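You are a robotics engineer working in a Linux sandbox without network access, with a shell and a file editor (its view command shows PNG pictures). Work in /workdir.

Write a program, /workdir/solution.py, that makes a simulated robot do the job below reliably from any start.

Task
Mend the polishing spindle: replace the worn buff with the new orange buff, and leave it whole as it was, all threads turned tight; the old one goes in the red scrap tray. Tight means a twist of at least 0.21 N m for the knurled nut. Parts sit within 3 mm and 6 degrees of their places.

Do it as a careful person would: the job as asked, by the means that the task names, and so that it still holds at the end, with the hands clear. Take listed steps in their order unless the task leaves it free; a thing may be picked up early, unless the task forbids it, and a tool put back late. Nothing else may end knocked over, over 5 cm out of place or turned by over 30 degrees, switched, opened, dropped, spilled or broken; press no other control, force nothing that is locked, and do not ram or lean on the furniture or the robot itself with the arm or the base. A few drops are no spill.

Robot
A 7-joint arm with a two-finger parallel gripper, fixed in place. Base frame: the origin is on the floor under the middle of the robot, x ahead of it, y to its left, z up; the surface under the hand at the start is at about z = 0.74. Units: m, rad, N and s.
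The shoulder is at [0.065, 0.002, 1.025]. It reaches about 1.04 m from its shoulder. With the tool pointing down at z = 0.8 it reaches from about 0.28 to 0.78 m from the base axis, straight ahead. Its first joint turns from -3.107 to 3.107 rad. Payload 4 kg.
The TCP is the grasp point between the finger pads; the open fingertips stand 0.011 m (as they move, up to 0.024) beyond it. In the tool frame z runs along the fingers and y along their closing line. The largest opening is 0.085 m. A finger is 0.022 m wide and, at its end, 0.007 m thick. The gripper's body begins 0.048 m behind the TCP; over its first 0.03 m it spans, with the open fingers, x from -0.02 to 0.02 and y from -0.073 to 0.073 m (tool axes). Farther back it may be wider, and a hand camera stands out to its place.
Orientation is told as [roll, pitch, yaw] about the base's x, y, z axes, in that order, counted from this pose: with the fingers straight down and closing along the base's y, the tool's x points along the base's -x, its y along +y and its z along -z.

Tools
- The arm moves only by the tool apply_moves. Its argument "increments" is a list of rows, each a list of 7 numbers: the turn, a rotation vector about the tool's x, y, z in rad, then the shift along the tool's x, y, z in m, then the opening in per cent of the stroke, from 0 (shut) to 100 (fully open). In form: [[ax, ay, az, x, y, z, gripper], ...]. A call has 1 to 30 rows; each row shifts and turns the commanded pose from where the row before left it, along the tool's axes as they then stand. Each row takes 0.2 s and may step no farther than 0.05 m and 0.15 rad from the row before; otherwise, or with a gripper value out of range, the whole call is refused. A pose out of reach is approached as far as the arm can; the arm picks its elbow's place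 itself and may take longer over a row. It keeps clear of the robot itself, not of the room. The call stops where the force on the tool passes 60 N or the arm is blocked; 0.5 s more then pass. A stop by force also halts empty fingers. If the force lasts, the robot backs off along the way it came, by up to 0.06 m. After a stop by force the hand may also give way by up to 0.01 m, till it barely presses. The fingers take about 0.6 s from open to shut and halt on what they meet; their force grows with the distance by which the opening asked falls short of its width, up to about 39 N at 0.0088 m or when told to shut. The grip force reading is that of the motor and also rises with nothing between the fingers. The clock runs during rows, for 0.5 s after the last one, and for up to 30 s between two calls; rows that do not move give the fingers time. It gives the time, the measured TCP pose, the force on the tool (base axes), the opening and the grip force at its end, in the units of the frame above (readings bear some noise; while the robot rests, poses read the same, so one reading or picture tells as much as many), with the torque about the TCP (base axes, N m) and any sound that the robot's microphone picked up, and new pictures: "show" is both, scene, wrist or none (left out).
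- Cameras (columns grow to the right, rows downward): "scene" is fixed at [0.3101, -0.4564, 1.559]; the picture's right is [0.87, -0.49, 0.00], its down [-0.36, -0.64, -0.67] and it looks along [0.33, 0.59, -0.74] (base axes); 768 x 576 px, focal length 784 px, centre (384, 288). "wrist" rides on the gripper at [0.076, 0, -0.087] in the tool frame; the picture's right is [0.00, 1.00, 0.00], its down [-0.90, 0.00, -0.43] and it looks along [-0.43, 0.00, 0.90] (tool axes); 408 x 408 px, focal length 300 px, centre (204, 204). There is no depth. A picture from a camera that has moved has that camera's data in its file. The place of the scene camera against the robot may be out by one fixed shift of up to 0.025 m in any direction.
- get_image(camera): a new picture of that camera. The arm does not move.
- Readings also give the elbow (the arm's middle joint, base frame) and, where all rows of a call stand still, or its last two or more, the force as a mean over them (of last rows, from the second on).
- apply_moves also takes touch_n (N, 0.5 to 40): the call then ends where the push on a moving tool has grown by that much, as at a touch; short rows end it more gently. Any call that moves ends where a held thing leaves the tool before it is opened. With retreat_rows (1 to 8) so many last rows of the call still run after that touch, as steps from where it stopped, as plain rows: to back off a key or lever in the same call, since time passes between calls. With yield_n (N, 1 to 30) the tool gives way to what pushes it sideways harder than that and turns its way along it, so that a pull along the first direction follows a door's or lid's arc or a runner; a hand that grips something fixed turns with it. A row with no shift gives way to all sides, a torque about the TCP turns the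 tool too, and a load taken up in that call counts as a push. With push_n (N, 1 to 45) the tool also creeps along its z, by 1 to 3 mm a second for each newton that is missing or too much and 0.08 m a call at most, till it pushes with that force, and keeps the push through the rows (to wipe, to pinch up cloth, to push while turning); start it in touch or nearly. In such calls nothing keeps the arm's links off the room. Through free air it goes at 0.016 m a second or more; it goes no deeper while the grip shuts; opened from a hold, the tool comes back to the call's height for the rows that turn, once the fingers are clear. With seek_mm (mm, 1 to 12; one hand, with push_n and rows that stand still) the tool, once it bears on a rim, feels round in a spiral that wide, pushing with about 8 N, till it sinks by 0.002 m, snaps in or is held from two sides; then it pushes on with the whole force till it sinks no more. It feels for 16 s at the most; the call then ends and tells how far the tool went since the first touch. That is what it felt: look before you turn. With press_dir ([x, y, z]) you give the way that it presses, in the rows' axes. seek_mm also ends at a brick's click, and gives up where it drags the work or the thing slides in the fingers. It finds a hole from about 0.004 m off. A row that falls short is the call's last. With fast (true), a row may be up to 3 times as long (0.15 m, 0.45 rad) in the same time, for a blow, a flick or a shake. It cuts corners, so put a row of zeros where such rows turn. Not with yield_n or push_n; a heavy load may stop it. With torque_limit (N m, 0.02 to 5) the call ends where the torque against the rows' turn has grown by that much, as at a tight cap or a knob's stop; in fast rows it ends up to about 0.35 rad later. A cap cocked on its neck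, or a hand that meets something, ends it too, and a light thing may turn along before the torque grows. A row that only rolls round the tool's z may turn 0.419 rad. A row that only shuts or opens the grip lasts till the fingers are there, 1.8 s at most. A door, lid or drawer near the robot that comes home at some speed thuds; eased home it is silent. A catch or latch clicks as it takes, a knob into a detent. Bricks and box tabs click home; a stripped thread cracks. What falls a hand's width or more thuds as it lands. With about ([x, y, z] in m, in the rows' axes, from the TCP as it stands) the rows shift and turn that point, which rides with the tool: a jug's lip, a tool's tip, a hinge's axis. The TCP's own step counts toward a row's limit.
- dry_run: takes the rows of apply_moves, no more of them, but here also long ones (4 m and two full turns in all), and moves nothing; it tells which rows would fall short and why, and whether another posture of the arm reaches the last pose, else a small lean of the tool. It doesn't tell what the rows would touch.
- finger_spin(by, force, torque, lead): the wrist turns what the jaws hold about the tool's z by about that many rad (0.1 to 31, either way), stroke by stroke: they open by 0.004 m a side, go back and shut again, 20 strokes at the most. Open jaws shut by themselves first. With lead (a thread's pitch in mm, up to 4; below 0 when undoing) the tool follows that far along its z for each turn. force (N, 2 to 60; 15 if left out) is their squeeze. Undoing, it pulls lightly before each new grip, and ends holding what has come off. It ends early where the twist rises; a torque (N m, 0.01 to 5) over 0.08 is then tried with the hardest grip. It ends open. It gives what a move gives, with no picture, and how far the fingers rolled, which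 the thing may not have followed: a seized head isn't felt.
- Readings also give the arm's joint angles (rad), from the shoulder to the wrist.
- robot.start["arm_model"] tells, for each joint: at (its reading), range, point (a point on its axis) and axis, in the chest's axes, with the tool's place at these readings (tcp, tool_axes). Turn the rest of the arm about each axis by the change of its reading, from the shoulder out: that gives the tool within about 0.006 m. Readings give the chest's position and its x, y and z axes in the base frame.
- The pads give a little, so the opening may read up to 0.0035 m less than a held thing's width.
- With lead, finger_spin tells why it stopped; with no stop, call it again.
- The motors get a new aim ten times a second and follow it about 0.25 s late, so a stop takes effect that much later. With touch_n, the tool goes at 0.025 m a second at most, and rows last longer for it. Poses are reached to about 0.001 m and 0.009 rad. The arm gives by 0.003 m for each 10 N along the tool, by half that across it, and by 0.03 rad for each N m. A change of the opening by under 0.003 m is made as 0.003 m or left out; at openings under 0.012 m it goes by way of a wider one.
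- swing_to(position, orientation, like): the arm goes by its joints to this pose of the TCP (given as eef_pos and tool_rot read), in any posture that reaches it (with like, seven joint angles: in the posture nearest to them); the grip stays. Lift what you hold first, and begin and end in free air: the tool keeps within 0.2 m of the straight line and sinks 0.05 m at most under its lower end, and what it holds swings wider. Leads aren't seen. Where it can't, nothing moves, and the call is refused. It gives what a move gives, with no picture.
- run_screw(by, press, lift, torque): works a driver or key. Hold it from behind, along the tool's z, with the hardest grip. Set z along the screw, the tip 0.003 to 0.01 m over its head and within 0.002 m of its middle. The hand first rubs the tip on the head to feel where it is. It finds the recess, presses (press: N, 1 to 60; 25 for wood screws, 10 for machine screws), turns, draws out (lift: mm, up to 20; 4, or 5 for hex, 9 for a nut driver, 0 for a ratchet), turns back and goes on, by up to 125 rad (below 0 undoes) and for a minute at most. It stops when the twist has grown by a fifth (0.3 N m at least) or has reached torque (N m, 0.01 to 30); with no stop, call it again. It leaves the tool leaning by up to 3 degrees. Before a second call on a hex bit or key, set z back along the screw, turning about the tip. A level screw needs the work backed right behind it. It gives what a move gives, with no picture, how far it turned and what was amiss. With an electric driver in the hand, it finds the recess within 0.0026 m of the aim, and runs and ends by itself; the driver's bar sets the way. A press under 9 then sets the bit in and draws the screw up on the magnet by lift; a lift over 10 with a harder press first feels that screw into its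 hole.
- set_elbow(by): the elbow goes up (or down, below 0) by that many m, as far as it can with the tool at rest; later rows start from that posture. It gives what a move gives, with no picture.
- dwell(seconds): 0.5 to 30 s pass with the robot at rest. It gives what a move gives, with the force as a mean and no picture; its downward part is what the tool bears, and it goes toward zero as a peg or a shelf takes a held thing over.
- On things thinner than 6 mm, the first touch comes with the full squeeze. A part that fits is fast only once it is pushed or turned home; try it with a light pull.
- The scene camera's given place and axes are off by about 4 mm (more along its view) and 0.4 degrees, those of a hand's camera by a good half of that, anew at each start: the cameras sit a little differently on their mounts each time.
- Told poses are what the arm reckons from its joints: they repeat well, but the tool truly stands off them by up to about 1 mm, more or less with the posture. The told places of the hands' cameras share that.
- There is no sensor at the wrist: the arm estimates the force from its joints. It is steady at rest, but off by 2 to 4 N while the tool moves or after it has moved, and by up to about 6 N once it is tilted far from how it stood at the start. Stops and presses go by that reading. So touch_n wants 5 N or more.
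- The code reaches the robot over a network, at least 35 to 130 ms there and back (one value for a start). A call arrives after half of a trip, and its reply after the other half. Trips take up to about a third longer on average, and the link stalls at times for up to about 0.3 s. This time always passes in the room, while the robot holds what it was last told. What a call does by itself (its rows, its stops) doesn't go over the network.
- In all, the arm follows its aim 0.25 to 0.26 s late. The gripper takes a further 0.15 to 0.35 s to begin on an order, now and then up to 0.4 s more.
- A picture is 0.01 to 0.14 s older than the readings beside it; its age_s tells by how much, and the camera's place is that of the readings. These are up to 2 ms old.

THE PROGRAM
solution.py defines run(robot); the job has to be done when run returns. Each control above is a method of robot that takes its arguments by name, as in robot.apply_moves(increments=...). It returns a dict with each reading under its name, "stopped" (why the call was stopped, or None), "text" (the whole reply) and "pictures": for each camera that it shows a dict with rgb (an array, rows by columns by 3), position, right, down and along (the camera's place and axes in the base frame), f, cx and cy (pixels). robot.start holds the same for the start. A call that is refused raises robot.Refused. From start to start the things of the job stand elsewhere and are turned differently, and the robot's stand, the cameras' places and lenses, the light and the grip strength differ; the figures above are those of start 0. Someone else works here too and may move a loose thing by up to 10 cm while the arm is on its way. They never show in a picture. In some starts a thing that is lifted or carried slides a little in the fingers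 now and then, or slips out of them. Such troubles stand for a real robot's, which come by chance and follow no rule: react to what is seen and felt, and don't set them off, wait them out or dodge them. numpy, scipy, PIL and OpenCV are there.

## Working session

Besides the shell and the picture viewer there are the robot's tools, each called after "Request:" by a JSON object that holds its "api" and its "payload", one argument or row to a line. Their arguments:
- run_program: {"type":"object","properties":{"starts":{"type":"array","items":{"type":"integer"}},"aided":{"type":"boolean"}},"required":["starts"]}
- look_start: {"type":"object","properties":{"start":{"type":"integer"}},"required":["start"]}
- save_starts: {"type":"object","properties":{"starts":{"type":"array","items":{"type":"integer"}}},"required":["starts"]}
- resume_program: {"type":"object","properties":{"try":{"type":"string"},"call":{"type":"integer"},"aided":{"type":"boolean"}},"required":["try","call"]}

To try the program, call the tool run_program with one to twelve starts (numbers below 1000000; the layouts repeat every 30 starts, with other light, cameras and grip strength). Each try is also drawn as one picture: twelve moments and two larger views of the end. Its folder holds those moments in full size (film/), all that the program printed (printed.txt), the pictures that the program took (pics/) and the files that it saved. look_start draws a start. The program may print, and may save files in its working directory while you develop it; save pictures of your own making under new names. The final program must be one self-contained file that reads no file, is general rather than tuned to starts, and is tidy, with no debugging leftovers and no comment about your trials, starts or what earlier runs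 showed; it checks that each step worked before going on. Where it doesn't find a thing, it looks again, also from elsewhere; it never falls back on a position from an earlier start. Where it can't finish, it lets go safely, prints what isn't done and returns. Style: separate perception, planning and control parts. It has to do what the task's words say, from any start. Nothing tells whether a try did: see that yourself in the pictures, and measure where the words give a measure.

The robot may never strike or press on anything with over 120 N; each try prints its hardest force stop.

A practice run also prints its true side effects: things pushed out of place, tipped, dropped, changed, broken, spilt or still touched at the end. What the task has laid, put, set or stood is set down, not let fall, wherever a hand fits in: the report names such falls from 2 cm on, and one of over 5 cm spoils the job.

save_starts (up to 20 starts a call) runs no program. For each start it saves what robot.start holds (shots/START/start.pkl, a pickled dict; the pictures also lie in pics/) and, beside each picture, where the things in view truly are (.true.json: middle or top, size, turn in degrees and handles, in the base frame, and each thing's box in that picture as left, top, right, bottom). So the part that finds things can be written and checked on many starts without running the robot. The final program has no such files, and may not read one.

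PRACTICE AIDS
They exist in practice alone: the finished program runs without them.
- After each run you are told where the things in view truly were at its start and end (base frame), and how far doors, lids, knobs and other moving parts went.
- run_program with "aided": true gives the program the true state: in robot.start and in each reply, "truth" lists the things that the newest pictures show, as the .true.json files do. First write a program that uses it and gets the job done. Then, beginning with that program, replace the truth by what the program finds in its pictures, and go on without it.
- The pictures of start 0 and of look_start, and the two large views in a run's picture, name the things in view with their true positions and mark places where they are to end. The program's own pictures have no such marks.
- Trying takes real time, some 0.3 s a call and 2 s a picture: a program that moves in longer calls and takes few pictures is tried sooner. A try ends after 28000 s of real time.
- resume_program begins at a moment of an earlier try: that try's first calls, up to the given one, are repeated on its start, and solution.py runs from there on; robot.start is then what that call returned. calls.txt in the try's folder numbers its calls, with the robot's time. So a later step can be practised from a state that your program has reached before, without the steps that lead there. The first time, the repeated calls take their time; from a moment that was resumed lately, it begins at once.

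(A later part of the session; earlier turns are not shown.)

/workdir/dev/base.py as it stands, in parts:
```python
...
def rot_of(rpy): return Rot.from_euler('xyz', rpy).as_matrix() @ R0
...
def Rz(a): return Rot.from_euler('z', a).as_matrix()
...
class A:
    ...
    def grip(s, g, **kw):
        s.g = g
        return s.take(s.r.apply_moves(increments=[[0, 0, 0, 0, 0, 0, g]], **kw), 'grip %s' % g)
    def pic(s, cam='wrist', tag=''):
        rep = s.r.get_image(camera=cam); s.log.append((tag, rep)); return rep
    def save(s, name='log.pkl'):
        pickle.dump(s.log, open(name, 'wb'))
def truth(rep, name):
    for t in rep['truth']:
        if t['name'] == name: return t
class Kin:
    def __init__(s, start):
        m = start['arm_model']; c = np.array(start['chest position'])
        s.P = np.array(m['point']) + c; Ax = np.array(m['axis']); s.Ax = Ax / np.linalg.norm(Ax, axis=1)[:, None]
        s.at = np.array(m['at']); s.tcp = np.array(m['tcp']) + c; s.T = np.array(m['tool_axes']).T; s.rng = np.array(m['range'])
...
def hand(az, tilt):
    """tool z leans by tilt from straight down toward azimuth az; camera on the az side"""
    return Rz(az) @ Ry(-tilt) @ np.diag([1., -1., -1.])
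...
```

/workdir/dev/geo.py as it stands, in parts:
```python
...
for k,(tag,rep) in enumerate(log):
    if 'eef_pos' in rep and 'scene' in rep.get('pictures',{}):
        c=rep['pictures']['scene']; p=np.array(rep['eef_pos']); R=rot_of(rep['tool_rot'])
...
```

View /workdir/dev/v.png

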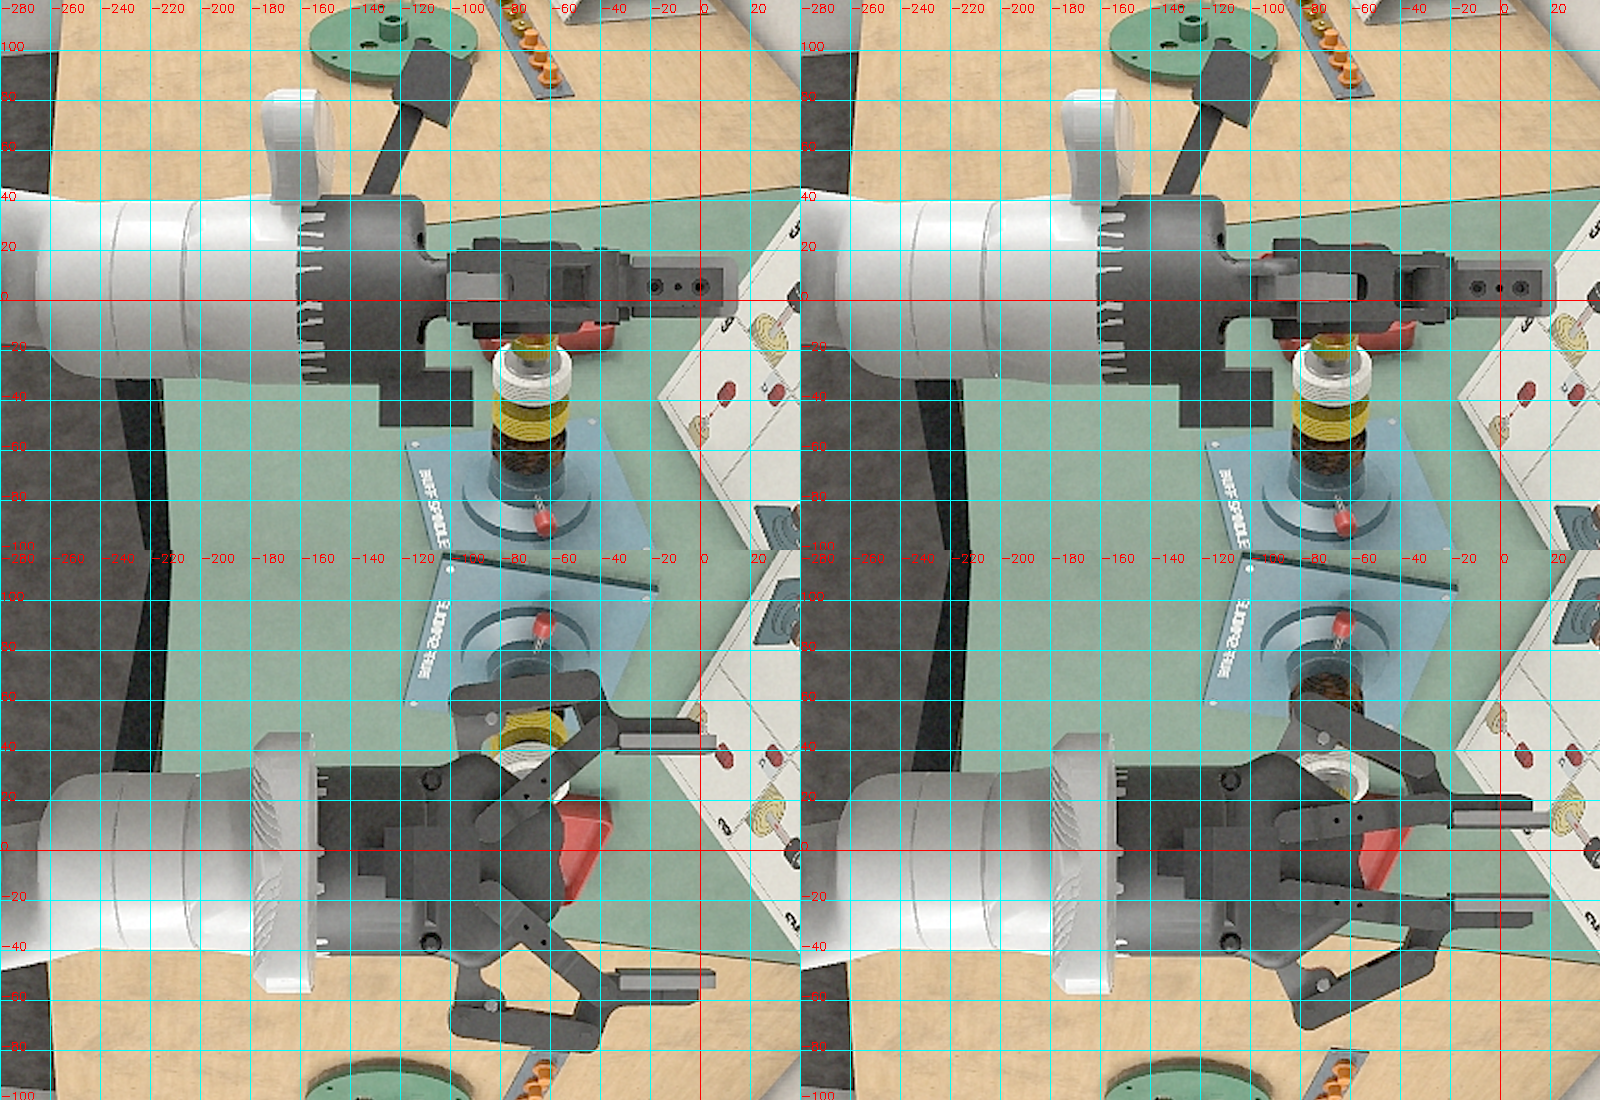

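```bash
cd /workdir/dev && cat > top.py <<'EOF'
from base import *
import json
def proj(c,P):
    d=P-c['position']; z=d@c['along']; return np.stack([c['cx']+c['f']*(d@c['right'])/z, c['cy']+c['f']*(d@c['down'])/z],-1)
outs=[]
res=0.003
for i in range(30):
    s=pickle.load(open(f'../shots/{i}/start.pkl','rb')); c=s['pictures']['scene']
    yy,xx=np.meshgrid(np.arange(0.55,-0.55,-res),np.arange(1.1,0.2,-res))
    uv=proj(c,np.stack([xx,yy,0*xx+0.74],-1)).astype(np.float32)-0.5
    im=cv2.remap(c['rgb'][:,:,::-1],uv[...,0],uv[...,1],cv2.INTER_LINEAR)
    for r in (0.3,0.5,0.78): cv2.circle(im,(int(0.55/res),int(1.1/res)),int(r/res),(255,255,0),1)
    cv2.putText(im,str(i),(5,20),0,0.7,(0,255,255),2)
    outs.append(im)
cv2.imwrite('v.png',np.vstack([np.hstack(outs[k*6:k*6+6]) for k in range(5)]))
EOF
python3 top.py
```

```text
(no output)
```

View /workdir/dev/v.png

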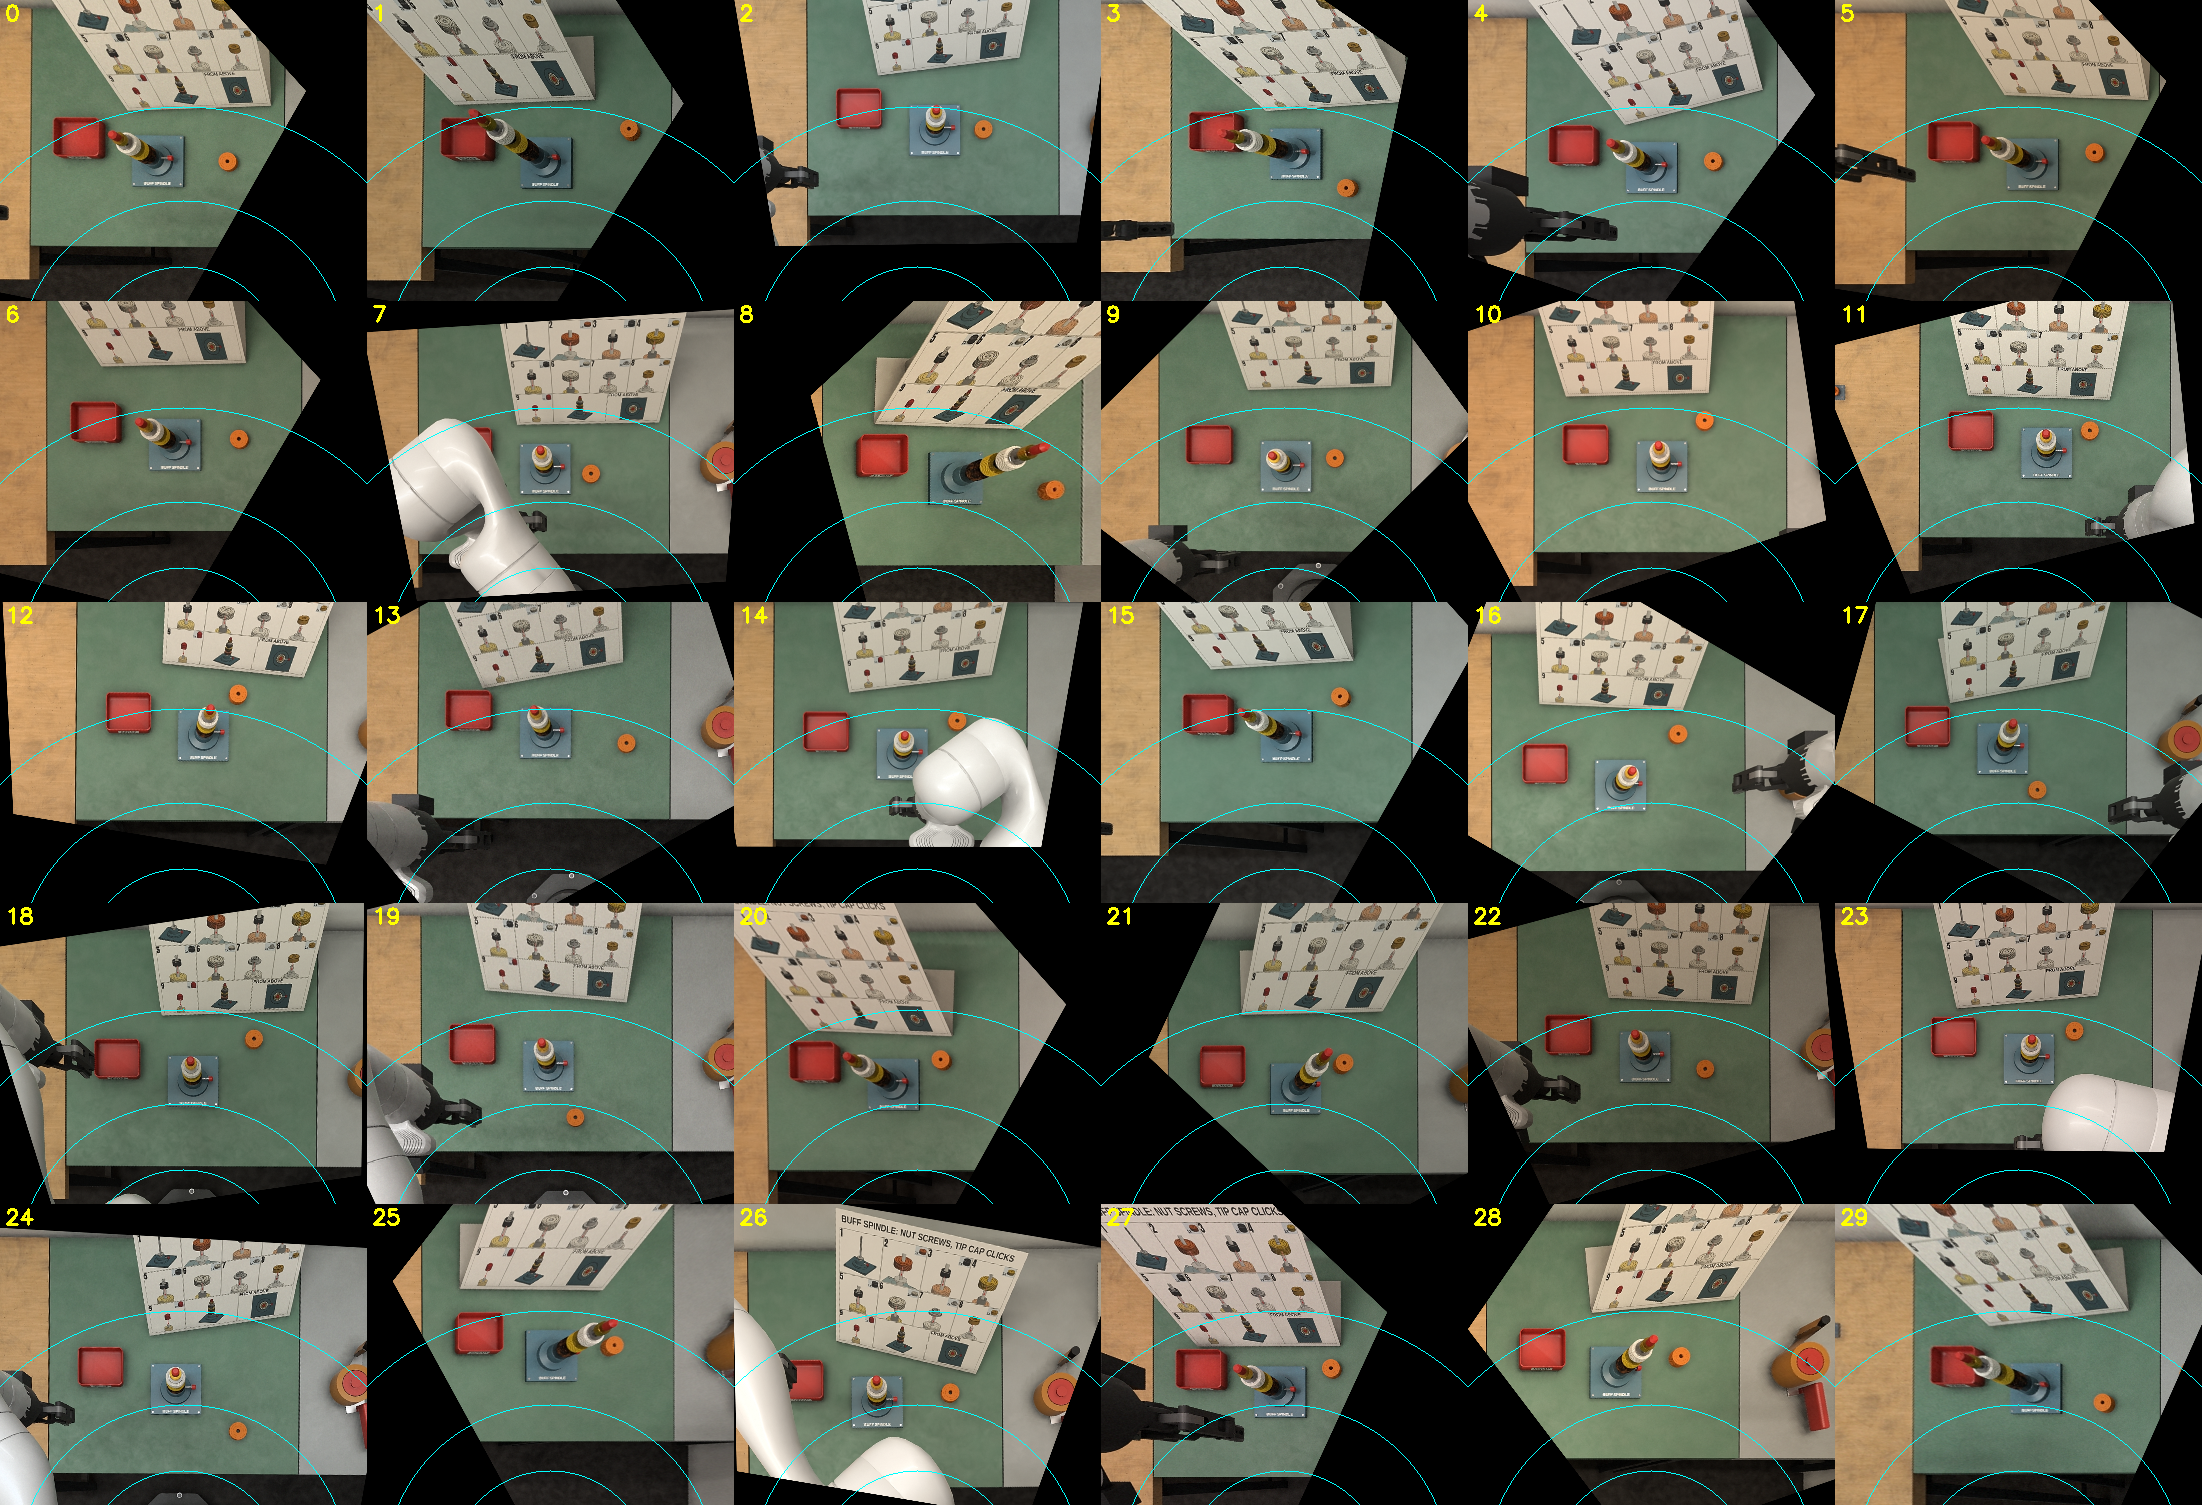

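```bash
cd /workdir && cat >> dev/base.py <<'EOF'
def tip(w): return 0.024 - (0.057 - np.sqrt(0.0572**2 - (w / 2 - 0.005)**2))
class B(A):
    def __init__(s, robot):
        super().__init__(robot); s.sync()
    def sync(s): s.cp, s.cR = s.p, s.R
    def take(s, rep, tag=''):
        s.last = rep
        keep = [l for l in rep['text'].split('\n') if not l.startswith(('chest', 'elbow', 'joints allow', 'mean force'))]
        print('##', tag, '|', ' | '.join(keep).replace('contact_force', 'F').replace('finger_', '').replace('joint angles', 'q').replace('eef_pos', 'p').replace('tool_rot', 'r'))
        s.log.append((tag, rep)); return rep
    def rows(s, p, R=None, g=None, step=0.04, astep=0.14):
        p0, Ra = s.cp, s.cR
        R = Ra if R is None else R
        g = s.g if g is None else g
        s.g = g
        w = Rot.from_matrix(Ra.T @ R).as_rotvec(); d = np.array(p) - p0
        n = max(1, int(np.ceil(max(np.linalg.norm(d) / step, np.linalg.norm(w) / astep))))
        out = []; Rc = Ra
        for i in range(n):
            out.append([*(w / n), *(Rc.T @ d / n), g]); Rc = Rc @ Rot.from_rotvec(w / n).as_matrix()
        s.cp, s.cR = np.array(p, float), R
        return [[float(v) for v in r] for r in out]
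    def go(s, p, R=None, g=None, step=0.04, tag='', **kw):
        rows = s.rows(p, R, g, step)
        while rows:
            rep = s.r.apply_moves(increments=rows[:30], **kw); rows = rows[30:]
            s.last = rep
            s.take(rep, tag + ' go %s err %s %s' % (np.round(p, 4), np.round((s.p - p) * 1e3, 1), np.round(Rot.from_matrix(s.R @ s.cR.T).as_rotvec(), 3)))
            if rep['stopped']:
                d = np.array(p) - s.p; print('STOP', rep['stopped']); s.cp = s.p; break
        return rep
    def swing(s, p, R):
        swing(s, p, R); s.cp, s.cR = np.array(p, float), R
def pct(w): return float(np.clip(w / 0.085 * 100, 0, 100))
EOF
cat dev/base.py > solution.py; cat >> solution.py <<'EOF'
def run(robot):
    a = B(robot)
    c = np.array(truth(robot.start, 'red tip cap')['centre']); c[2] = 0
    Z = np.array([0, 0, 1.])
    V = hand(-1.0, 0)
    a.swing(c + [-0.1, 0, 1.1], V)
    a.go(c + 1.0 * Z, V, g=45, show='wrist')
    for i in range(4): a.go(a.cp + [0.0003, 0, 0])
    for i in range(4): a.go(a.cp + [0, 0.0003, 0])
    a.go(c + 1.0 * Z)
    a.go(c + 0.96 * Z)
    a.go(c + 0.921 * Z, touch_n=8)
    a.grip(0)
    a.go(c + 0.96 * Z, step=0.005)
    P = c + [-0.15, 0.15, 0]
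    a.go(P + 0.96 * Z); a.go(P + 0.775 * Z); a.go(P + 0.76 * Z, touch_n=6, step=0.002); a.grip(45, show='wrist')
    a.go(P + 0.96 * Z)
    a.go(c + 0.96 * Z, g=55)
    a.go(c + 0.906 * Z, touch_n=8, show='wrist')
    for k in range(6):
        rep = a.take(robot.finger_spin(by=-6.28, force=30, torque=1.0, lead=-1.5), 'spin')
        rep = a.pic(); print(truth(rep, 'knurled nut'))
        if a.last['finger_force'] > 5: break
    a.save()
EOF
```

```text
(no output)
```

Request:
{"api": "run_program", "payload": {
  "starts": [0],
  "aided": true
}}

```text
start 0: the program ran to its end; ended at 260 s after 34 calls; force stops 0; side effects: none; picture: runs/005_start0/film.png
truly, at the start (base frame, m): new orange buff middle [0.593, -0.147, 0.748], turned 118.0 degrees; yellow buff middle [0.595, 0.06, 0.83], turned -90.0 degrees; white buff middle [0.595, 0.06, 0.86], turned -90.0 degrees; steel flange middle [0.595, 0.06, 0.874], turned -90.0 degrees; knurled nut middle [0.595, 0.06, 0.887], turned -90.0 degrees; red tip cap middle [0.595, 0.06, 0.905], turned -90.0 degrees; worn buff middle [0.595, 0.06, 0.8], turned -90.0 degrees; red scrap tray top [0.655, 0.28, 0.744], turned -90.0 degrees
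truly, at the end (base frame, m): new orange buff middle [0.593, -0.147, 0.748], turned 118.0 degrees; yellow buff middle [0.595, 0.06, 0.83], turned -90.0 degrees; white buff middle [0.595, 0.06, 0.86], turned -90.0 degrees; steel flange middle [0.595, 0.06, 0.874], turned -90.0 degrees; knurled nut middle [0.595, 0.06, 0.896], turned -103.0 degrees; red tip cap middle [0.446, 0.211, 0.749], turned -90.0 degrees; worn buff middle [0.595, 0.06, 0.8], turned -90.0 degrees; red scrap tray top [0.655, 0.28, 0.744], turned -90.0 degrees; scrap tray middle [0.655, 0.28, 0.754], turned -90.0 degrees; leaflet middle [0.848, -0.055, 0.873], turned -87.0 degrees
97, 0.9057] | r: [0.0, 0.0, 2.145] | F: [1.6, 0.5, 2.0] | torque: [-0.07, 0.14, 0.16] | gap: 0.0467 | force: 0.1 | q: [0.124, 0.658, 0.024, 1.384, -0.017, 1.1, -1.093]
## spin | t: 67.3 | p: [0.5946, 0.0599, 0.9078] | r: [0.002, 0.0, -1.005] | F: [2.8, 1.0, -0.4] | torque: [-0.08, 0.3, -0.05] | gap: 0.0447 | force: 0.0 | q: [-0.248, 0.757, -0.668, 1.363, 0.478, 1.182, 1.67] | fingers rolled: -6.283 | strokes: 3
{'name': 'knurled nut', 'centre': [0.595, 0.06, 0.888], 'size': [0.03, 0.03, 0.012], 'yaw': -91.0, 'tilt': 0, 'foot_top_z': [0.882, 0.894]}
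## spin | t: 106.2 | p: [0.5945, 0.0602, 0.9098] | r: [0.007, 0.0, -1.011] | F: [-0.2, -0.4, 0.9] | torque: [0.04, -0.02, -0.1] | gap: 0.0447 | force: 0.1 | q: [-0.218, 0.733, -0.599, 1.368, 0.421, 1.161, 1.705] | fingers rolled: -6.283 | strokes: 3
{'name': 'knurled nut', 'centre': [0.595, 0.06, 0.89], 'size': [0.03, 0.03, 0.012], 'yaw': -92.0, 'tilt': 0, 'foot_top_z': [0.884, 0.896]}
## spin | t: 145.2 | p: [0.5944, 0.0601, 0.9116] | r: [0.009, -0.004, -1.012] | F: [2.2, -1.0, -0.4] | torque: [0.09, 0.27, -0.04] | gap: 0.0447 | force: 0.0 | q: [-0.197, 0.719, -0.559, 1.372, 0.393, 1.152, 1.724] | fingers rolled: -6.283 | strokes: 3
{'name': 'knurled nut', 'centre': [0.595, 0.06, 0.891], 'size': [0.03, 0.03, 0.012], 'yaw': -93.0, 'tilt': 0, 'foot_top_z': [0.885, 0.897]}
## spin | t: 184.2 | p: [0.5947, 0.0596, 0.9139] | r: [0.016, 0.005, -1.014] | F: [2.0, -0.2, 0.6] | torque: [0.05, 0.26, 0.03] | gap: 0.0447 | force: 0.0 | q: [-0.197, 0.71, -0.543, 1.37, 0.368, 1.148, 1.744] | fingers rolled: -6.283 | strokes: 3
{'name': 'knurled nut', 'centre': [0.595, 0.06, 0.893], 'size': [0.03, 0.03, 0.012], 'yaw': -94.0, 'tilt': 0, 'foot_top_z': [0.887, 0.899]}
## spin | t: 222.0 | p: [0.5943, 0.0599, 0.916] | r: [0.017, 0.01, -1.009] | F: [1.1, -0.8, -1.1] | torque: [0.19, 0.19, 0.0] | gap: 0.0444 | force: 0.1 | q: [-0.195, 0.707, -0.536, 1.368, 0.354, 1.15, 1.761] | fingers rolled: -6.283 | strokes: 3
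{'name': 'knurled nut', 'centre': [0.595, 0.06, 0.894], 'size': [0.03, 0.03, 0.012], 'yaw': -97.0, 'tilt': 0, 'foot_top_z': [0.888, 0.9]}
## spin | t: 260.0 | p: [0.5943, 0.0603, 0.9178] | r: [0.016, 0.009, -1.016] | F: [1.4, 0.3, 0.3] | torque: [-0.07, 0.13, 0.02] | gap: 0.0444 | force: 0.0 | q: [-0.188, 0.703, -0.525, 1.365, 0.347, 1.155, 1.758] | fingers rolled: -6.283 | strokes: 3
{'name': 'knurled nut', 'centre': [0.595, 0.06, 0.896], 'size': [0.03, 0.03, 0.012], 'yaw': -103.0, 'tilt': 0, 'foot_top_z': [0.89, 0.902]}
```

```bash
cd /workdir; head -24 runs/005_start0/printed.txt | cut -c1-260
```

```text
ik [ 0.13  0.3   0.    1.32  0.    1.52 -1.13] 5.118005432123752e-16
## swing | t: 11.0 | p: [0.4951, 0.0598, 1.1003] | r: [0.005, 0.0, 2.145] | F: [0.0, -0.6, 0.2] | torque: [0.11, 0.02, 0.15] | gap: 0.0853 | force: 0.0 | q: [0.168, 0.305, 0.045, 1.319, -0.012, 1.522, -1.119]
##  go [0.595 0.06  1.   ] err [-0.1 -0.2 -0.9] [-0.002  0.003  0.003] | t: 12.5 | p: [0.5949, 0.0598, 0.9991] | r: [0.004, 0.0, 2.145] | F: [2.1, -0.5, -0.3] | torque: [0.15, 0.22, -0.05] | gap: 0.0383 | force: 0.1 | q: [0.12, 0.583, 0.021, 1.203, -0.01, 1.35
##  go [0.5953 0.06   1.    ] err [-0.6 -0.1 -0.5] [-0.001  0.002  0.003] | t: 13.3 | p: [0.5947, 0.0599, 0.9995] | r: [0.002, 0.0, 2.145] | F: [2.7, 0.5, 0.8] | torque: [-0.06, 0.39, -0.07] | gap: 0.0383 | force: 0.0 | q: [0.12, 0.581, 0.021, 1.206, -0.01, 1.
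##  go [0.5956 0.06   1.    ] err [-0.1  0.   0.3] [-0.001  0.002  0.003] | t: 14.1 | p: [0.5955, 0.06, 1.0003] | r: [0.002, 0.0, 2.145] | F: [2.2, -1.1, 0.3] | torque: [0.17, 0.32, -0.06] | gap: 0.0383 | force: 0.1 | q: [0.12, 0.583, 0.021, 1.201, -0.01, 1.36
##  go [0.5959 0.06   1.    ] err [-0.4  0.   0.5] [-0.001  0.002  0.003] | t: 14.9 | p: [0.5955, 0.06, 1.0005] | r: [0.002, 0.0, 2.145] | F: [2.2, -1.0, 0.2] | torque: [0.16, 0.32, -0.05] | gap: 0.0383 | force: 0.1 | q: [0.12, 0.583, 0.021, 1.201, -0.01, 1.36
##  go [0.5962 0.06   1.    ] err [ 0.2 -0.7  0.4] [-0.001  0.002  0.003] | t: 15.7 | p: [0.5964, 0.0593, 1.0004] | r: [0.002, 0.0, 2.145] | F: [0.8, -0.2, -0.7] | torque: [0.08, 0.06, 0.03] | gap: 0.0383 | force: 0.0 | q: [0.119, 0.585, 0.021, 1.196, -0.01, 1
##  go [0.5962 0.0603 1.    ] err [-0.1  0.7 -0.1] [-0.001  0.002  0.003] | t: 16.4 | p: [0.5961, 0.061, 0.9999] | r: [0.002, 0.0, 2.145] | F: [0.6, 0.1, 0.5] | torque: [0.04, 0.09, 0.03] | gap: 0.0383 | force: 0.0 | q: [0.122, 0.585, 0.021, 1.197, -0.01, 1.36
##  go [0.5962 0.0606 1.    ] err [-0.1  0.2  0.1] [0.    0.    0.003] | t: 17.1 | p: [0.5961, 0.0608, 1.0001] | r: [0.0, 0.0, 2.145] | F: [0.7, 0.0, 0.6] | torque: [0.06, 0.1, 0.03] | gap: 0.0383 | force: 0.1 | q: [0.122, 0.585, 0.021, 1.197, -0.01, 1.36, -1.
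##  go [0.5962 0.0609 1.    ] err [-0.1 -0.1  0. ] [-0.001  0.002  0.003] | t: 17.9 | p: [0.5961, 0.0608, 1.0] | r: [0.002, 0.0, 2.145] | F: [0.7, 0.2, 0.4] | torque: [0.03, 0.1, 0.02] | gap: 0.0383 | force: 0.1 | q: [0.122, 0.585, 0.021, 1.197, -0.01, 1.36, -
##  go [0.5962 0.0612 1.    ] err [0.1 0.3 0.2] [-0.001  0.002  0.003] | t: 18.7 | p: [0.5963, 0.0615, 1.0002] | r: [0.002, 0.0, 2.145] | F: [0.0, -1.0, 0.4] | torque: [0.15, -0.06, 0.05] | gap: 0.0383 | force: 0.0 | q: [0.124, 0.586, 0.021, 1.196, -0.01, 1.36
##  go [0.595 0.06  1.   ] err [ 0.6 -0.6  0.3] [0.    0.    0.003] | t: 19.6 | p: [0.5956, 0.0594, 1.0003] | r: [0.0, 0.0, 2.145] | F: [1.8, -2.0, -0.9] | torque: [0.28, 0.25, 0.04] | gap: 0.0383 | force: 0.0 | q: [0.12, 0.583, 0.021, 1.201, -0.01, 1.36, -1.0
##  go [0.595 0.06  0.96 ] err [ 0.1 -0.1 -0.3] [-0.001  0.002  0.003] | t: 20.5 | p: [0.5951, 0.0599, 0.9597] | r: [0.002, 0.0, 2.145] | F: [1.4, 0.0, -0.3] | torque: [-0.12, 0.18, 0.0] | gap: 0.0383 | force: 0.0 | q: [0.122, 0.609, 0.023, 1.286, -0.012, 1.24
##  go [0.595 0.06  0.921] err [ 0.2 -0.3 -0.2] [-0.001  0.002  0.003] | t: 22.6 | p: [0.5952, 0.0597, 0.9208] | r: [0.002, 0.0, 2.145] | F: [1.1, 0.4, 1.0] | torque: [-0.07, 0.12, 0.03] | gap: 0.0383 | force: 0.1 | q: [0.122, 0.644, 0.024, 1.356, -0.016, 1.14
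## grip 0 | t: 23.8 | p: [0.595, 0.0596, 0.9209] | r: [0.002, 0.0, 2.145] | F: [-0.2, 0.2, 1.3] | torque: [-0.11, 0.08, 0.06] | gap: 0.02 | force: 39.1 | q: [0.122, 0.644, 0.024, 1.356, -0.014, 1.143, -1.094]
##  go [0.595 0.06  0.96 ] err [0.3 0.  0.5] [-0.001  0.002  0.003] | t: 26.0 | p: [0.5953, 0.06, 0.9605] | r: [0.002, 0.0, 2.145] | F: [0.5, 0.8, 0.4] | torque: [-0.13, 0.05, -0.14] | gap: 0.02 | force: 38.4 | q: [0.126, 0.609, 0.028, 1.285, -0.016, 1.248, -1
##  go [0.445 0.21  0.96 ] err [ 0.5 -0.5  0.4] [-0.002 -0.001  0.003] | t: 27.7 | p: [0.4455, 0.2095, 0.9604] | r: [0.0, 0.002, 2.145] | F: [0.2, -0.4, 0.4] | torque: [0.05, -0.02, -0.04] | gap: 0.02 | force: 39.4 | q: [0.485, 0.389, -0.016, 1.658, 0.009, 1.0
##  go [0.445 0.21  0.775] err [ 0.1 -0.2 -0.3] [-0.001  0.002  0.003] | t: 29.3 | p: [0.4451, 0.2098, 0.7747] | r: [0.002, 0.0, 2.145] | F: [0.6, -0.9, -0.2] | torque: [0.14, 0.17, 0.04] | gap: 0.02 | force: 38.8 | q: [0.482, 0.695, -0.021, 1.876, 0.026, 0.57
##  go [0.445 0.21  0.76 ] err [ 0.6 -0.2  5.8] [-0.001  0.002  0.003] | t: 31.3 | p: [0.4456, 0.2098, 0.7658] | r: [0.002, 0.0, 2.145] | F: [1.0, -0.5, 2.4] | torque: [0.05, 0.17, 0.1] | gap: 0.02 | force: 39.3 | q: [0.483, 0.714, -0.019, 1.878, 0.024, 0.553,
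STOP stopped in row 8: the force on the tool changed by as much as was asked; the commanded pose now lies on the row's line, as far along as the tool got
## grip 45 | t: 32.5 | p: [0.4456, 0.2098, 0.7658] | r: [0.002, 0.0, 2.145] | F: [1.2, -0.3, 1.9] | torque: [0.02, 0.16, 0.09] | gap: 0.0389 | force: 0.0 | q: [0.483, 0.714, -0.019, 1.878, 0.024, 0.553, -1.515]
##  go [0.445 0.21  0.96 ] err [ 0.  -0.3  0. ] [-0.002 -0.001  0.003] | t: 34.0 | p: [0.445, 0.2097, 0.96] | r: [0.0, 0.002, 2.145] | F: [2.3, -1.3, -0.1] | torque: [0.15, 0.32, 0.05] | gap: 0.0389 | force: 0.1 | q: [0.49, 0.389, -0.01, 1.662, 0.005, 1.091, -
##  go [0.595 0.06  0.96 ] err [-0.4  0.3  0.2] [0.003 0.002 0.003] | t: 35.8 | p: [0.5946, 0.0603, 0.9602] | r: [0.0, -0.003, 2.145] | F: [1.4, -0.6, -0.1] | torque: [0.09, 0.23, -0.04] | gap: 0.0467 | force: 0.1 | q: [0.138, 0.607, 0.051, 1.288, -0.033, 1.24
##  go [0.595 0.06  0.906] err [-0.8 -0.3 -0.3] [0.    0.    0.003] | t: 38.5 | p: [0.5942, 0.0597, 0.9057] | r: [0.0, 0.0, 2.145] | F: [1.6, 0.5, 2.0] | torque: [-0.07, 0.14, 0.16] | gap: 0.0467 | force: 0.1 | q: [0.124, 0.658, 0.024, 1.384, -0.017, 1.1, -1.0
```

```bash
cd /workdir && tail -3 runs/005_start0/calls.txt; cat >> dev/base.py <<'EOF'
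Z = np.array([0, 0, 1.])
def grasp_pose(foot, w, az, tilt, lift=0.002):
    R = hand(az, tilt)
    corner = np.array([-0.011 if tilt > 0 else 0, 0, tip(w)])
    return np.array(foot) + lift * Z - R @ corner, R
EOF
cat dev/base.py > solution.py; cat >> solution.py <<'EOF'
def run(robot):
    robot.start['arm_model'] = pickle.load(open('/workdir/shots/0/start.pkl', 'rb'))['arm_model']
    a = B(robot); a.g = 55
    c = np.array([0.595, 0.06, 0])
    V = hand(-1.0, 0)
    for k in range(12):
        rep = a.take(robot.finger_spin(by=-3.14, force=30, lead=-1.5), 'spin')
        rep = a.pic(); print(truth(rep, 'knurled nut'))
        if a.last['finger_force'] > 5: break
    a.sync(); a.g = 0
    a.go(a.p + 0.04 * Z, step=0.005, show='wrist')
    a.save()
EOF
```

```text
32 222.0 s get_image
33 260.0 s finger_spin
34 260.0 s get_image
```

Request:
{"api": "resume_program", "payload": {
  "try": "005_start0",
  "call": 33,
  "aided": true
}}

```text
start 0: the program ran to its end; ended at 353 s after 7 calls; force stops 0; side effects: none; picture: runs/006_start0/film.png
truly, at the start (base frame, m): new orange buff middle [0.593, -0.147, 0.748], turned 118.0 degrees; yellow buff middle [0.595, 0.06, 0.83], turned -90.0 degrees; white buff middle [0.595, 0.06, 0.86], turned -90.0 degrees; steel flange middle [0.595, 0.06, 0.874], turned -90.0 degrees; knurled nut middle [0.595, 0.06, 0.887], turned -90.0 degrees; red tip cap middle [0.595, 0.06, 0.905], turned -90.0 degrees; worn buff middle [0.595, 0.06, 0.8], turned -90.0 degrees; red scrap tray top [0.655, 0.28, 0.744], turned -90.0 degrees
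truly, at the end (base frame, m): new orange buff middle [0.593, -0.147, 0.748], turned 118.0 degrees; yellow buff middle [0.595, 0.06, 0.83], turned -90.0 degrees; white buff middle [0.595, 0.06, 0.86], turned -90.0 degrees; steel flange middle [0.595, 0.06, 0.874], turned -90.0 degrees; knurled nut middle [0.595, 0.06, 0.896], turned -143.0 degrees; red tip cap middle [0.446, 0.211, 0.749], turned -90.0 degrees; worn buff middle [0.595, 0.06, 0.8], turned -90.0 degrees; red scrap tray top [0.655, 0.28, 0.744], turned -90.0 degrees; leaflet middle [0.848, -0.055, 0.873], turned -87.0 degrees; scrap tray middle [0.655, 0.28, 0.754], turned -90.0 degrees
## spin | t: 280.9 | p: [0.5951, 0.0598, 0.9188] | r: [0.02, -0.007, 0.03] | F: [1.0, 1.8, 0.5] | torque: [-0.2, 0.11, 0.0] | gap: 0.0441 | force: 0.1 | q: [-0.309, 0.773, -0.78, 1.353, 0.534, 1.22, 2.67] | fingers rolled: -3.142 | strokes: 2
{'name': 'knurled nut', 'centre': [0.595, 0.06, 0.896], 'size': [0.03, 0.03, 0.012], 'yaw': 77.0, 'tilt': 0, 'foot_top_z': [0.89, 0.902]}
## spin | t: 326.1 | p: [0.5949, 0.0601, 0.9211] | r: [0.019, -0.002, 0.005] | F: [0.7, -1.8, -2.0] | torque: [0.38, 0.0, 0.17] | gap: 0.0435 | force: 0.1 | q: [-0.302, 0.771, -0.77, 1.342, 0.522, 1.23, 2.655] | fingers rolled: -2.548 | strokes: 5 | stopped: it turns too hard, or the strokes slip, at about 0.59 N m
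{'name': 'knurled nut', 'centre': [0.595, 0.06, 0.896], 'size': [0.03, 0.03, 0.012], 'yaw': -141.0, 'tilt': 0, 'foot_top_z': [0.89, 0.902]}
## spin | t: 350.1 | p: [0.5951, 0.0605, 0.9262] | r: [-0.009, 0.019, -2.094] | F: [0.2, 1.0, -0.1] | torque: [-0.12, -0.06, 0.03] | gap: 0.0 | force: 27.9 | q: [-0.044, 0.653, -0.251, 1.347, 0.145, 1.154, 0.831] | fingers rolled: -0.017 | strokes: 1 | stopped: the grip shut on nothing
{'name': 'knurled nut', 'centre': [0.595, 0.06, 0.896], 'size': [0.03, 0.03, 0.012], 'yaw': -143.0, 'tilt': 0, 'foot_top_z': [0.89, 0.902]}
##  go [0.5951 0.0605 0.9662] err [ 0.3  0.  -0.5] [0. 0. 0.] | t: 352.6 | p: [0.5954, 0.0605, 0.9657] | r: [-0.009, 0.019, -2.094] | F: [2.4, 0.2, -0.3] | torque: [0.15, 0.32, 0.03] | gap: 0.0 | force: 28.0 | q: [-0.044, 0.62, -0.257, 1.274, 0.134, 1.26, 0.84]
```

```bash
cd /workdir && ls runs/006_start0/pics runs/005_start0/pics | grep png | tr '\n' ' '; cat > dev/crop.py <<'EOF'
import sys,cv2,numpy as np
# crop.py out cols scale x0 y0 x1 y1 files
out,cols,scale=sys.argv[1],int(sys.argv[2]),float(sys.argv[3]); x0,y0,x1,y1=map(int,sys.argv[4:8]); paths=sys.argv[8:]
ims=[cv2.resize(cv2.imread(p)[y0:y1,x0:x1],None,fx=scale,fy=scale,interpolation=cv2.INTER_CUBIC) for p in paths]
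h,w=ims[0].shape[:2]; rows=(len(ims)+cols-1)//cols
M=np.zeros((rows*h,cols*w,3),np.uint8)
for k,(i,p) in enumerate(zip(ims,paths)):
    cv2.putText(i,p.split('/')[-1],(5,15),0,0.5,(255,255,0),1); M[k//cols*h:k//cols*h+h,k%cols*w:k%cols*w+w]=i
cv2.imwrite(out,M)
EOF
python3 dev/crop.py dev/v.png 4 2.5 124 170 284 330 $(ls runs/005_start0/pics/*wrist.png | tail -4) $(ls runs/006_start0/pics/*wrist.png | tail -4)
```

```text
000_scene.png 000_wrist.png 003_wrist.png 023_wrist.png 027_wrist.png 030_wrist.png 033_wrist.png 036_wrist.png 039_wrist.png 042_wrist.png 045_wrist.png 048_wrist.png 051_wrist.png 054_wrist.png 055_wrist.png 
```

View /workdir/dev/v.png

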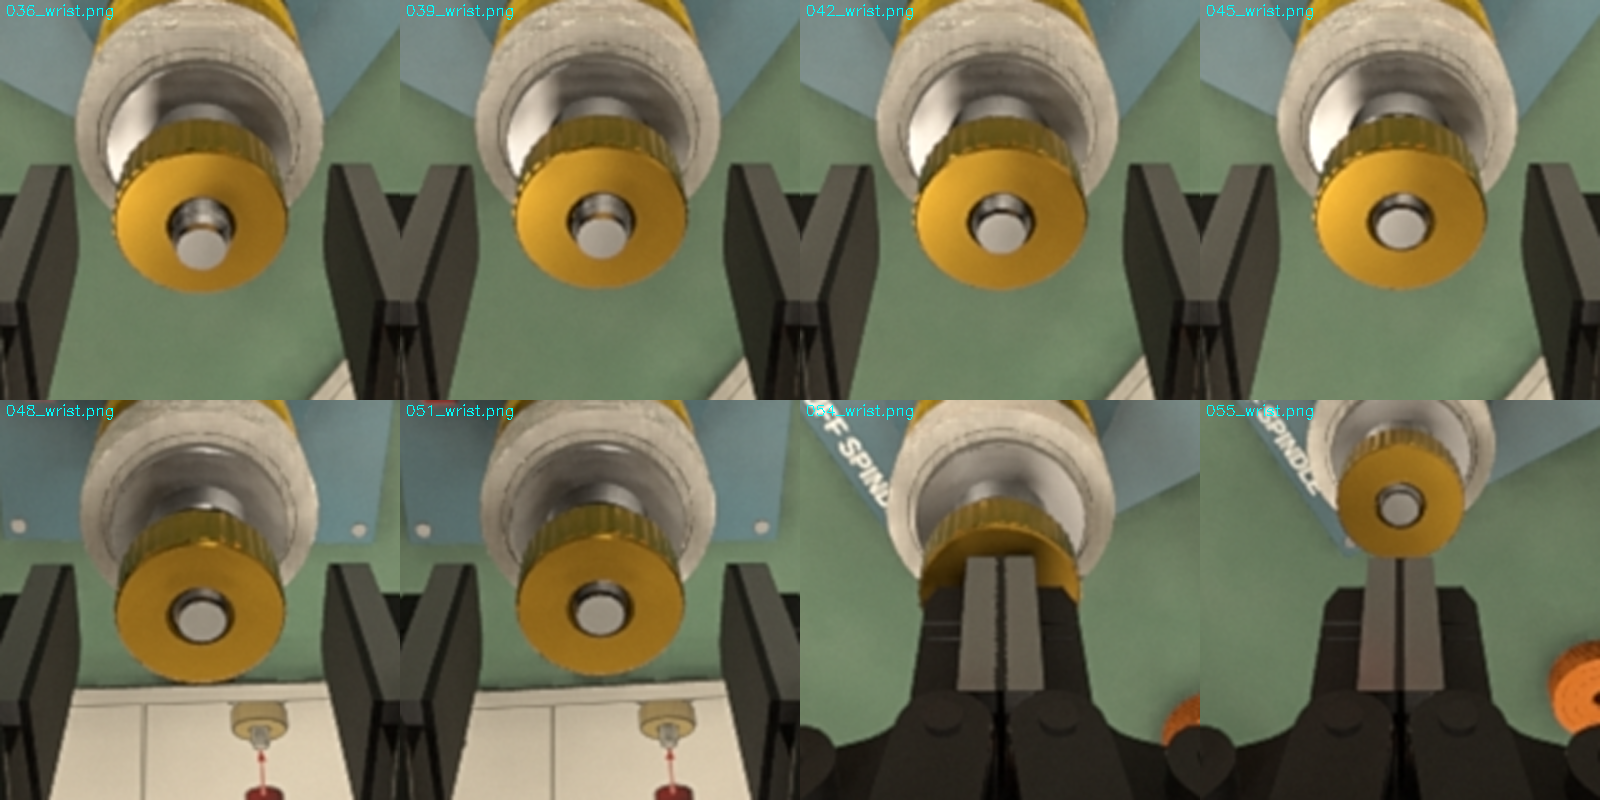

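```bash
cd /workdir && cat dev/base.py > solution.py; cat >> solution.py <<'EOF'
def run(robot):
    robot.start['arm_model'] = pickle.load(open('/workdir/shots/0/start.pkl', 'rb'))['arm_model']
    a = B(robot); a.g = 55
    c = np.array([0.595, 0.06, 0])
    V = rot_of([0, 0, a.last['tool_rot'][2]])
    a.go(c + 0.914 * Z, V)
    a.grip(0, show='wrist')
    for k in range(4):
        a.go(a.cp + 0.001 * Z)
    rep = a.pic(); print(truth(rep, 'knurled nut'))
    for k in range(6):
        V = Rz(0.28) @ V
        a.go(a.cp + 0.0001 * Z, V)
    rep = a.pic(); print(truth(rep, 'knurled nut'))
    a.go(a.cp + 0.02 * Z, step=0.002, touch_n=15, show='wrist')
    print(truth(a.last, 'knurled nut'))
    a.save()
EOF
```

```text
(no output)
```

Request:
{"api": "resume_program", "payload": {
  "try": "005_start0",
  "call": 33,
  "aided": true
}}

```text
start 0: the program ran to its end; ended at 278 s after 15 calls; force stops 0; side effects: buff nut is still touched; picture: runs/007_start0/film.png
truly, at the start (base frame, m): new orange buff middle [0.593, -0.147, 0.748], turned 118.0 degrees; yellow buff middle [0.595, 0.06, 0.83], turned -90.0 degrees; white buff middle [0.595, 0.06, 0.86], turned -90.0 degrees; steel flange middle [0.595, 0.06, 0.874], turned -90.0 degrees; knurled nut middle [0.595, 0.06, 0.887], turned -90.0 degrees; red tip cap middle [0.595, 0.06, 0.905], turned -90.0 degrees; worn buff middle [0.595, 0.06, 0.8], turned -90.0 degrees; red scrap tray top [0.655, 0.28, 0.744], turned -90.0 degrees
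truly, at the end (base frame, m): new orange buff middle [0.593, -0.147, 0.748], turned 118.0 degrees; yellow buff middle [0.595, 0.06, 0.83], turned -90.0 degrees; white buff middle [0.595, 0.06, 0.86], turned -90.0 degrees; steel flange middle [0.595, 0.06, 0.874], turned -90.0 degrees; knurled nut middle [0.595, 0.058, 0.919], turned -7.0 degrees; worn buff middle [0.595, 0.06, 0.8], turned -90.0 degrees; red scrap tray top [0.655, 0.28, 0.744], turned -90.0 degrees; leaflet middle [0.848, -0.055, 0.873], turned -87.0 degrees; scrap tray middle [0.655, 0.28, 0.754], turned -90.0 degrees
1.2, -0.1, -10.9] | torque: [0.12, 0.18, 0.02] | gap: 0.0287 | force: 38.6 | q: [-0.173, 0.714, -0.517, 1.354, 0.358, 1.168, 1.749]
{'name': 'knurled nut', 'centre': [0.595, 0.06, 0.896], 'size': [0.03, 0.03, 0.012], 'yaw': -103.0, 'tilt': 0, 'foot_top_z': [0.89, 0.902]}
##  go [0.595  0.06   0.9181] err [0.8 0.1 4.3] [ 0.001 -0.005  0.001] | t: 267.9 | p: [0.5958, 0.0601, 0.9224] | r: [0.004, -0.003, -0.735] | F: [-0.9, -0.4, 1.2] | torque: [0.02, 0.33, -0.01] | gap: 0.0287 | force: 38.7 | q: [-0.208, 0.719, -0.588, 1.34, 0.405, 1.196, 1.995]
##  go [0.595  0.06   0.9182] err [ 0.1 -0.8 -1.3] [ 0.003 -0.004  0.002] | t: 269.7 | p: [0.5951, 0.0592, 0.9169] | r: [0.004, -0.002, -0.454] | F: [2.0, 0.0, -0.5] | torque: [0.2, 0.28, 0.08] | gap: 0.0287 | force: 38.2 | q: [-0.244, 0.742, -0.656, 1.351, 0.457, 1.196, 2.241]
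##  go [0.595  0.06   0.9183] err [-0.5 -0.2 -1.1] [-0.    -0.001 -0.   ] | t: 271.6 | p: [0.5945, 0.0598, 0.9172] | r: [0.0, -0.001, -0.176] | F: [2.6, 1.2, -1.1] | torque: [-0.02, 0.29, 0.01] | gap: 0.0287 | force: 39.1 | q: [-0.271, 0.761, -0.721, 1.347, 0.508, 1.218, 2.478]
##  go [0.595  0.06   0.9184] err [-0.3 -0.3 -0.7] [ 0.002 -0.003  0.001] | t: 272.7 | p: [0.5947, 0.0597, 0.9177] | r: [0.002, -0.003, 0.105] | F: [1.3, -0.6, -1.3] | torque: [0.18, 0.27, 0.11] | gap: 0.0287 | force: 39.0 | q: [-0.3, 0.782, -0.789, 1.346, 0.559, 1.236, 2.726]
##  go [0.595  0.06   0.9185] err [ 0.2  0.2 -0.5] [-0.004  0.001  0.002] | t: 273.9 | p: [0.5952, 0.0602, 0.918] | r: [-0.003, 0.002, 0.386] | F: [1.1, 0.3, -1.7] | torque: [0.08, -0.02, -0.13] | gap: 0.0287 | force: 39.1 | q: [-0.321, 0.806, -0.852, 1.339, 0.609, 1.265, 2.971]
##  go [0.595  0.06   0.9186] err [-0.1  0.4 -0.7] [-0.002 -0.001 -0.003] | t: 275.1 | p: [0.5949, 0.0604, 0.9179] | r: [-0.002, 0.0, 0.661] | F: [2.1, -0.3, -3.4] | torque: [0.06, 0.26, -0.03] | gap: 0.0287 | force: 39.0 | q: [-0.438, 0.977, -1.236, 1.337, 0.913, 1.435, 3.053]
{'name': 'knurled nut', 'centre': [0.595, 0.059, 0.9], 'size': [0.03, 0.03, 0.012], 'yaw': -7.0, 'tilt': 0, 'foot_top_z': [0.894, 0.906]}
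##  go [0.595  0.06   0.9386] err [-0.2 -0.7 -0.9] [-0.002 -0.001 -0.004] | t: 277.9 | p: [0.5948, 0.0593, 0.9377] | r: [-0.002, 0.0, 0.66] | F: [3.2, 0.4, -0.4] | torque: [0.01, 0.41, -0.05] | gap: 0.0287 | force: 38.7 | q: [-0.443, 0.976, -1.288, 1.304, 0.925, 1.494, 3.054]
{'name': 'knurled nut', 'centre': [0.595, 0.058, 0.919], 'size': [0.03, 0.03, 0.012], 'yaw': -7.0, 'tilt': 0, 'foot_top_z': [0.913, 0.926]}
```

```bash
cd /workdir && head -7 runs/007_start0/printed.txt | cut -c1-250; tail -3 runs/007_start0/calls.txt
```

```text
##  go [0.595 0.06  0.914] err [ 0.4 -0.1 -0.5] [ 0.001 -0.002  0.   ] | t: 261.2 | p: [0.5954, 0.0599, 0.9135] | r: [0.002, 0.0, -1.016] | F: [1.5, -1.8, 0.0] | torque: [0.31, 0.27, 0.07] | gap: 0.0473 | force: 0.1 | q: [-0.173, 0.714, -0.517, 1.354
## grip 0 | t: 262.9 | p: [0.595, 0.0596, 0.9137] | r: [0.0, 0.0, -1.016] | F: [0.6, -0.5, 0.5] | torque: [0.14, 0.22, 0.01] | gap: 0.0287 | force: 38.7 | q: [-0.173, 0.714, -0.517, 1.354, 0.36, 1.166, 1.749]
##  go [0.595 0.06  0.915] err [ 0.  -0.4 -1.3] [0. 0. 0.] | t: 264.5 | p: [0.595, 0.0596, 0.9137] | r: [0.0, 0.0, -1.016] | F: [1.3, -0.3, -2.0] | torque: [0.16, 0.18, 0.01] | gap: 0.0287 | force: 39.1 | q: [-0.175, 0.714, -0.517, 1.354, 0.36, 1.166
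##  go [0.595 0.06  0.916] err [ 0.  -0.4 -2.3] [0. 0. 0.] | t: 265.2 | p: [0.595, 0.0596, 0.9137] | r: [0.0, 0.0, -1.016] | F: [1.3, -0.3, -4.9] | torque: [0.16, 0.19, 0.01] | gap: 0.0287 | force: 39.4 | q: [-0.175, 0.714, -0.517, 1.354, 0.358, 1.16
##  go [0.595 0.06  0.917] err [ 0.  -0.4 -3.3] [0. 0. 0.] | t: 266.0 | p: [0.595, 0.0596, 0.9137] | r: [0.0, 0.0, -1.016] | F: [1.3, -0.1, -7.8] | torque: [0.13, 0.18, 0.01] | gap: 0.0287 | force: 38.9 | q: [-0.175, 0.714, -0.517, 1.354, 0.358, 1.16
##  go [0.595 0.06  0.918] err [ 0.  -0.4 -4.3] [0. 0. 0.] | t: 266.7 | p: [0.595, 0.0596, 0.9137] | r: [0.0, 0.0, -1.016] | F: [1.2, -0.1, -10.9] | torque: [0.12, 0.18, 0.02] | gap: 0.0287 | force: 38.6 | q: [-0.173, 0.714, -0.517, 1.354, 0.358, 1.1
{'name': 'knurled nut', 'centre': [0.595, 0.06, 0.896], 'size': [0.03, 0.03, 0.012], 'yaw': -103.0, 'tilt': 0, 'foot_top_z': [0.89, 0.902]}
46 275.1 s apply_moves
47 275.1 s get_image
48 277.9 s apply_moves
```

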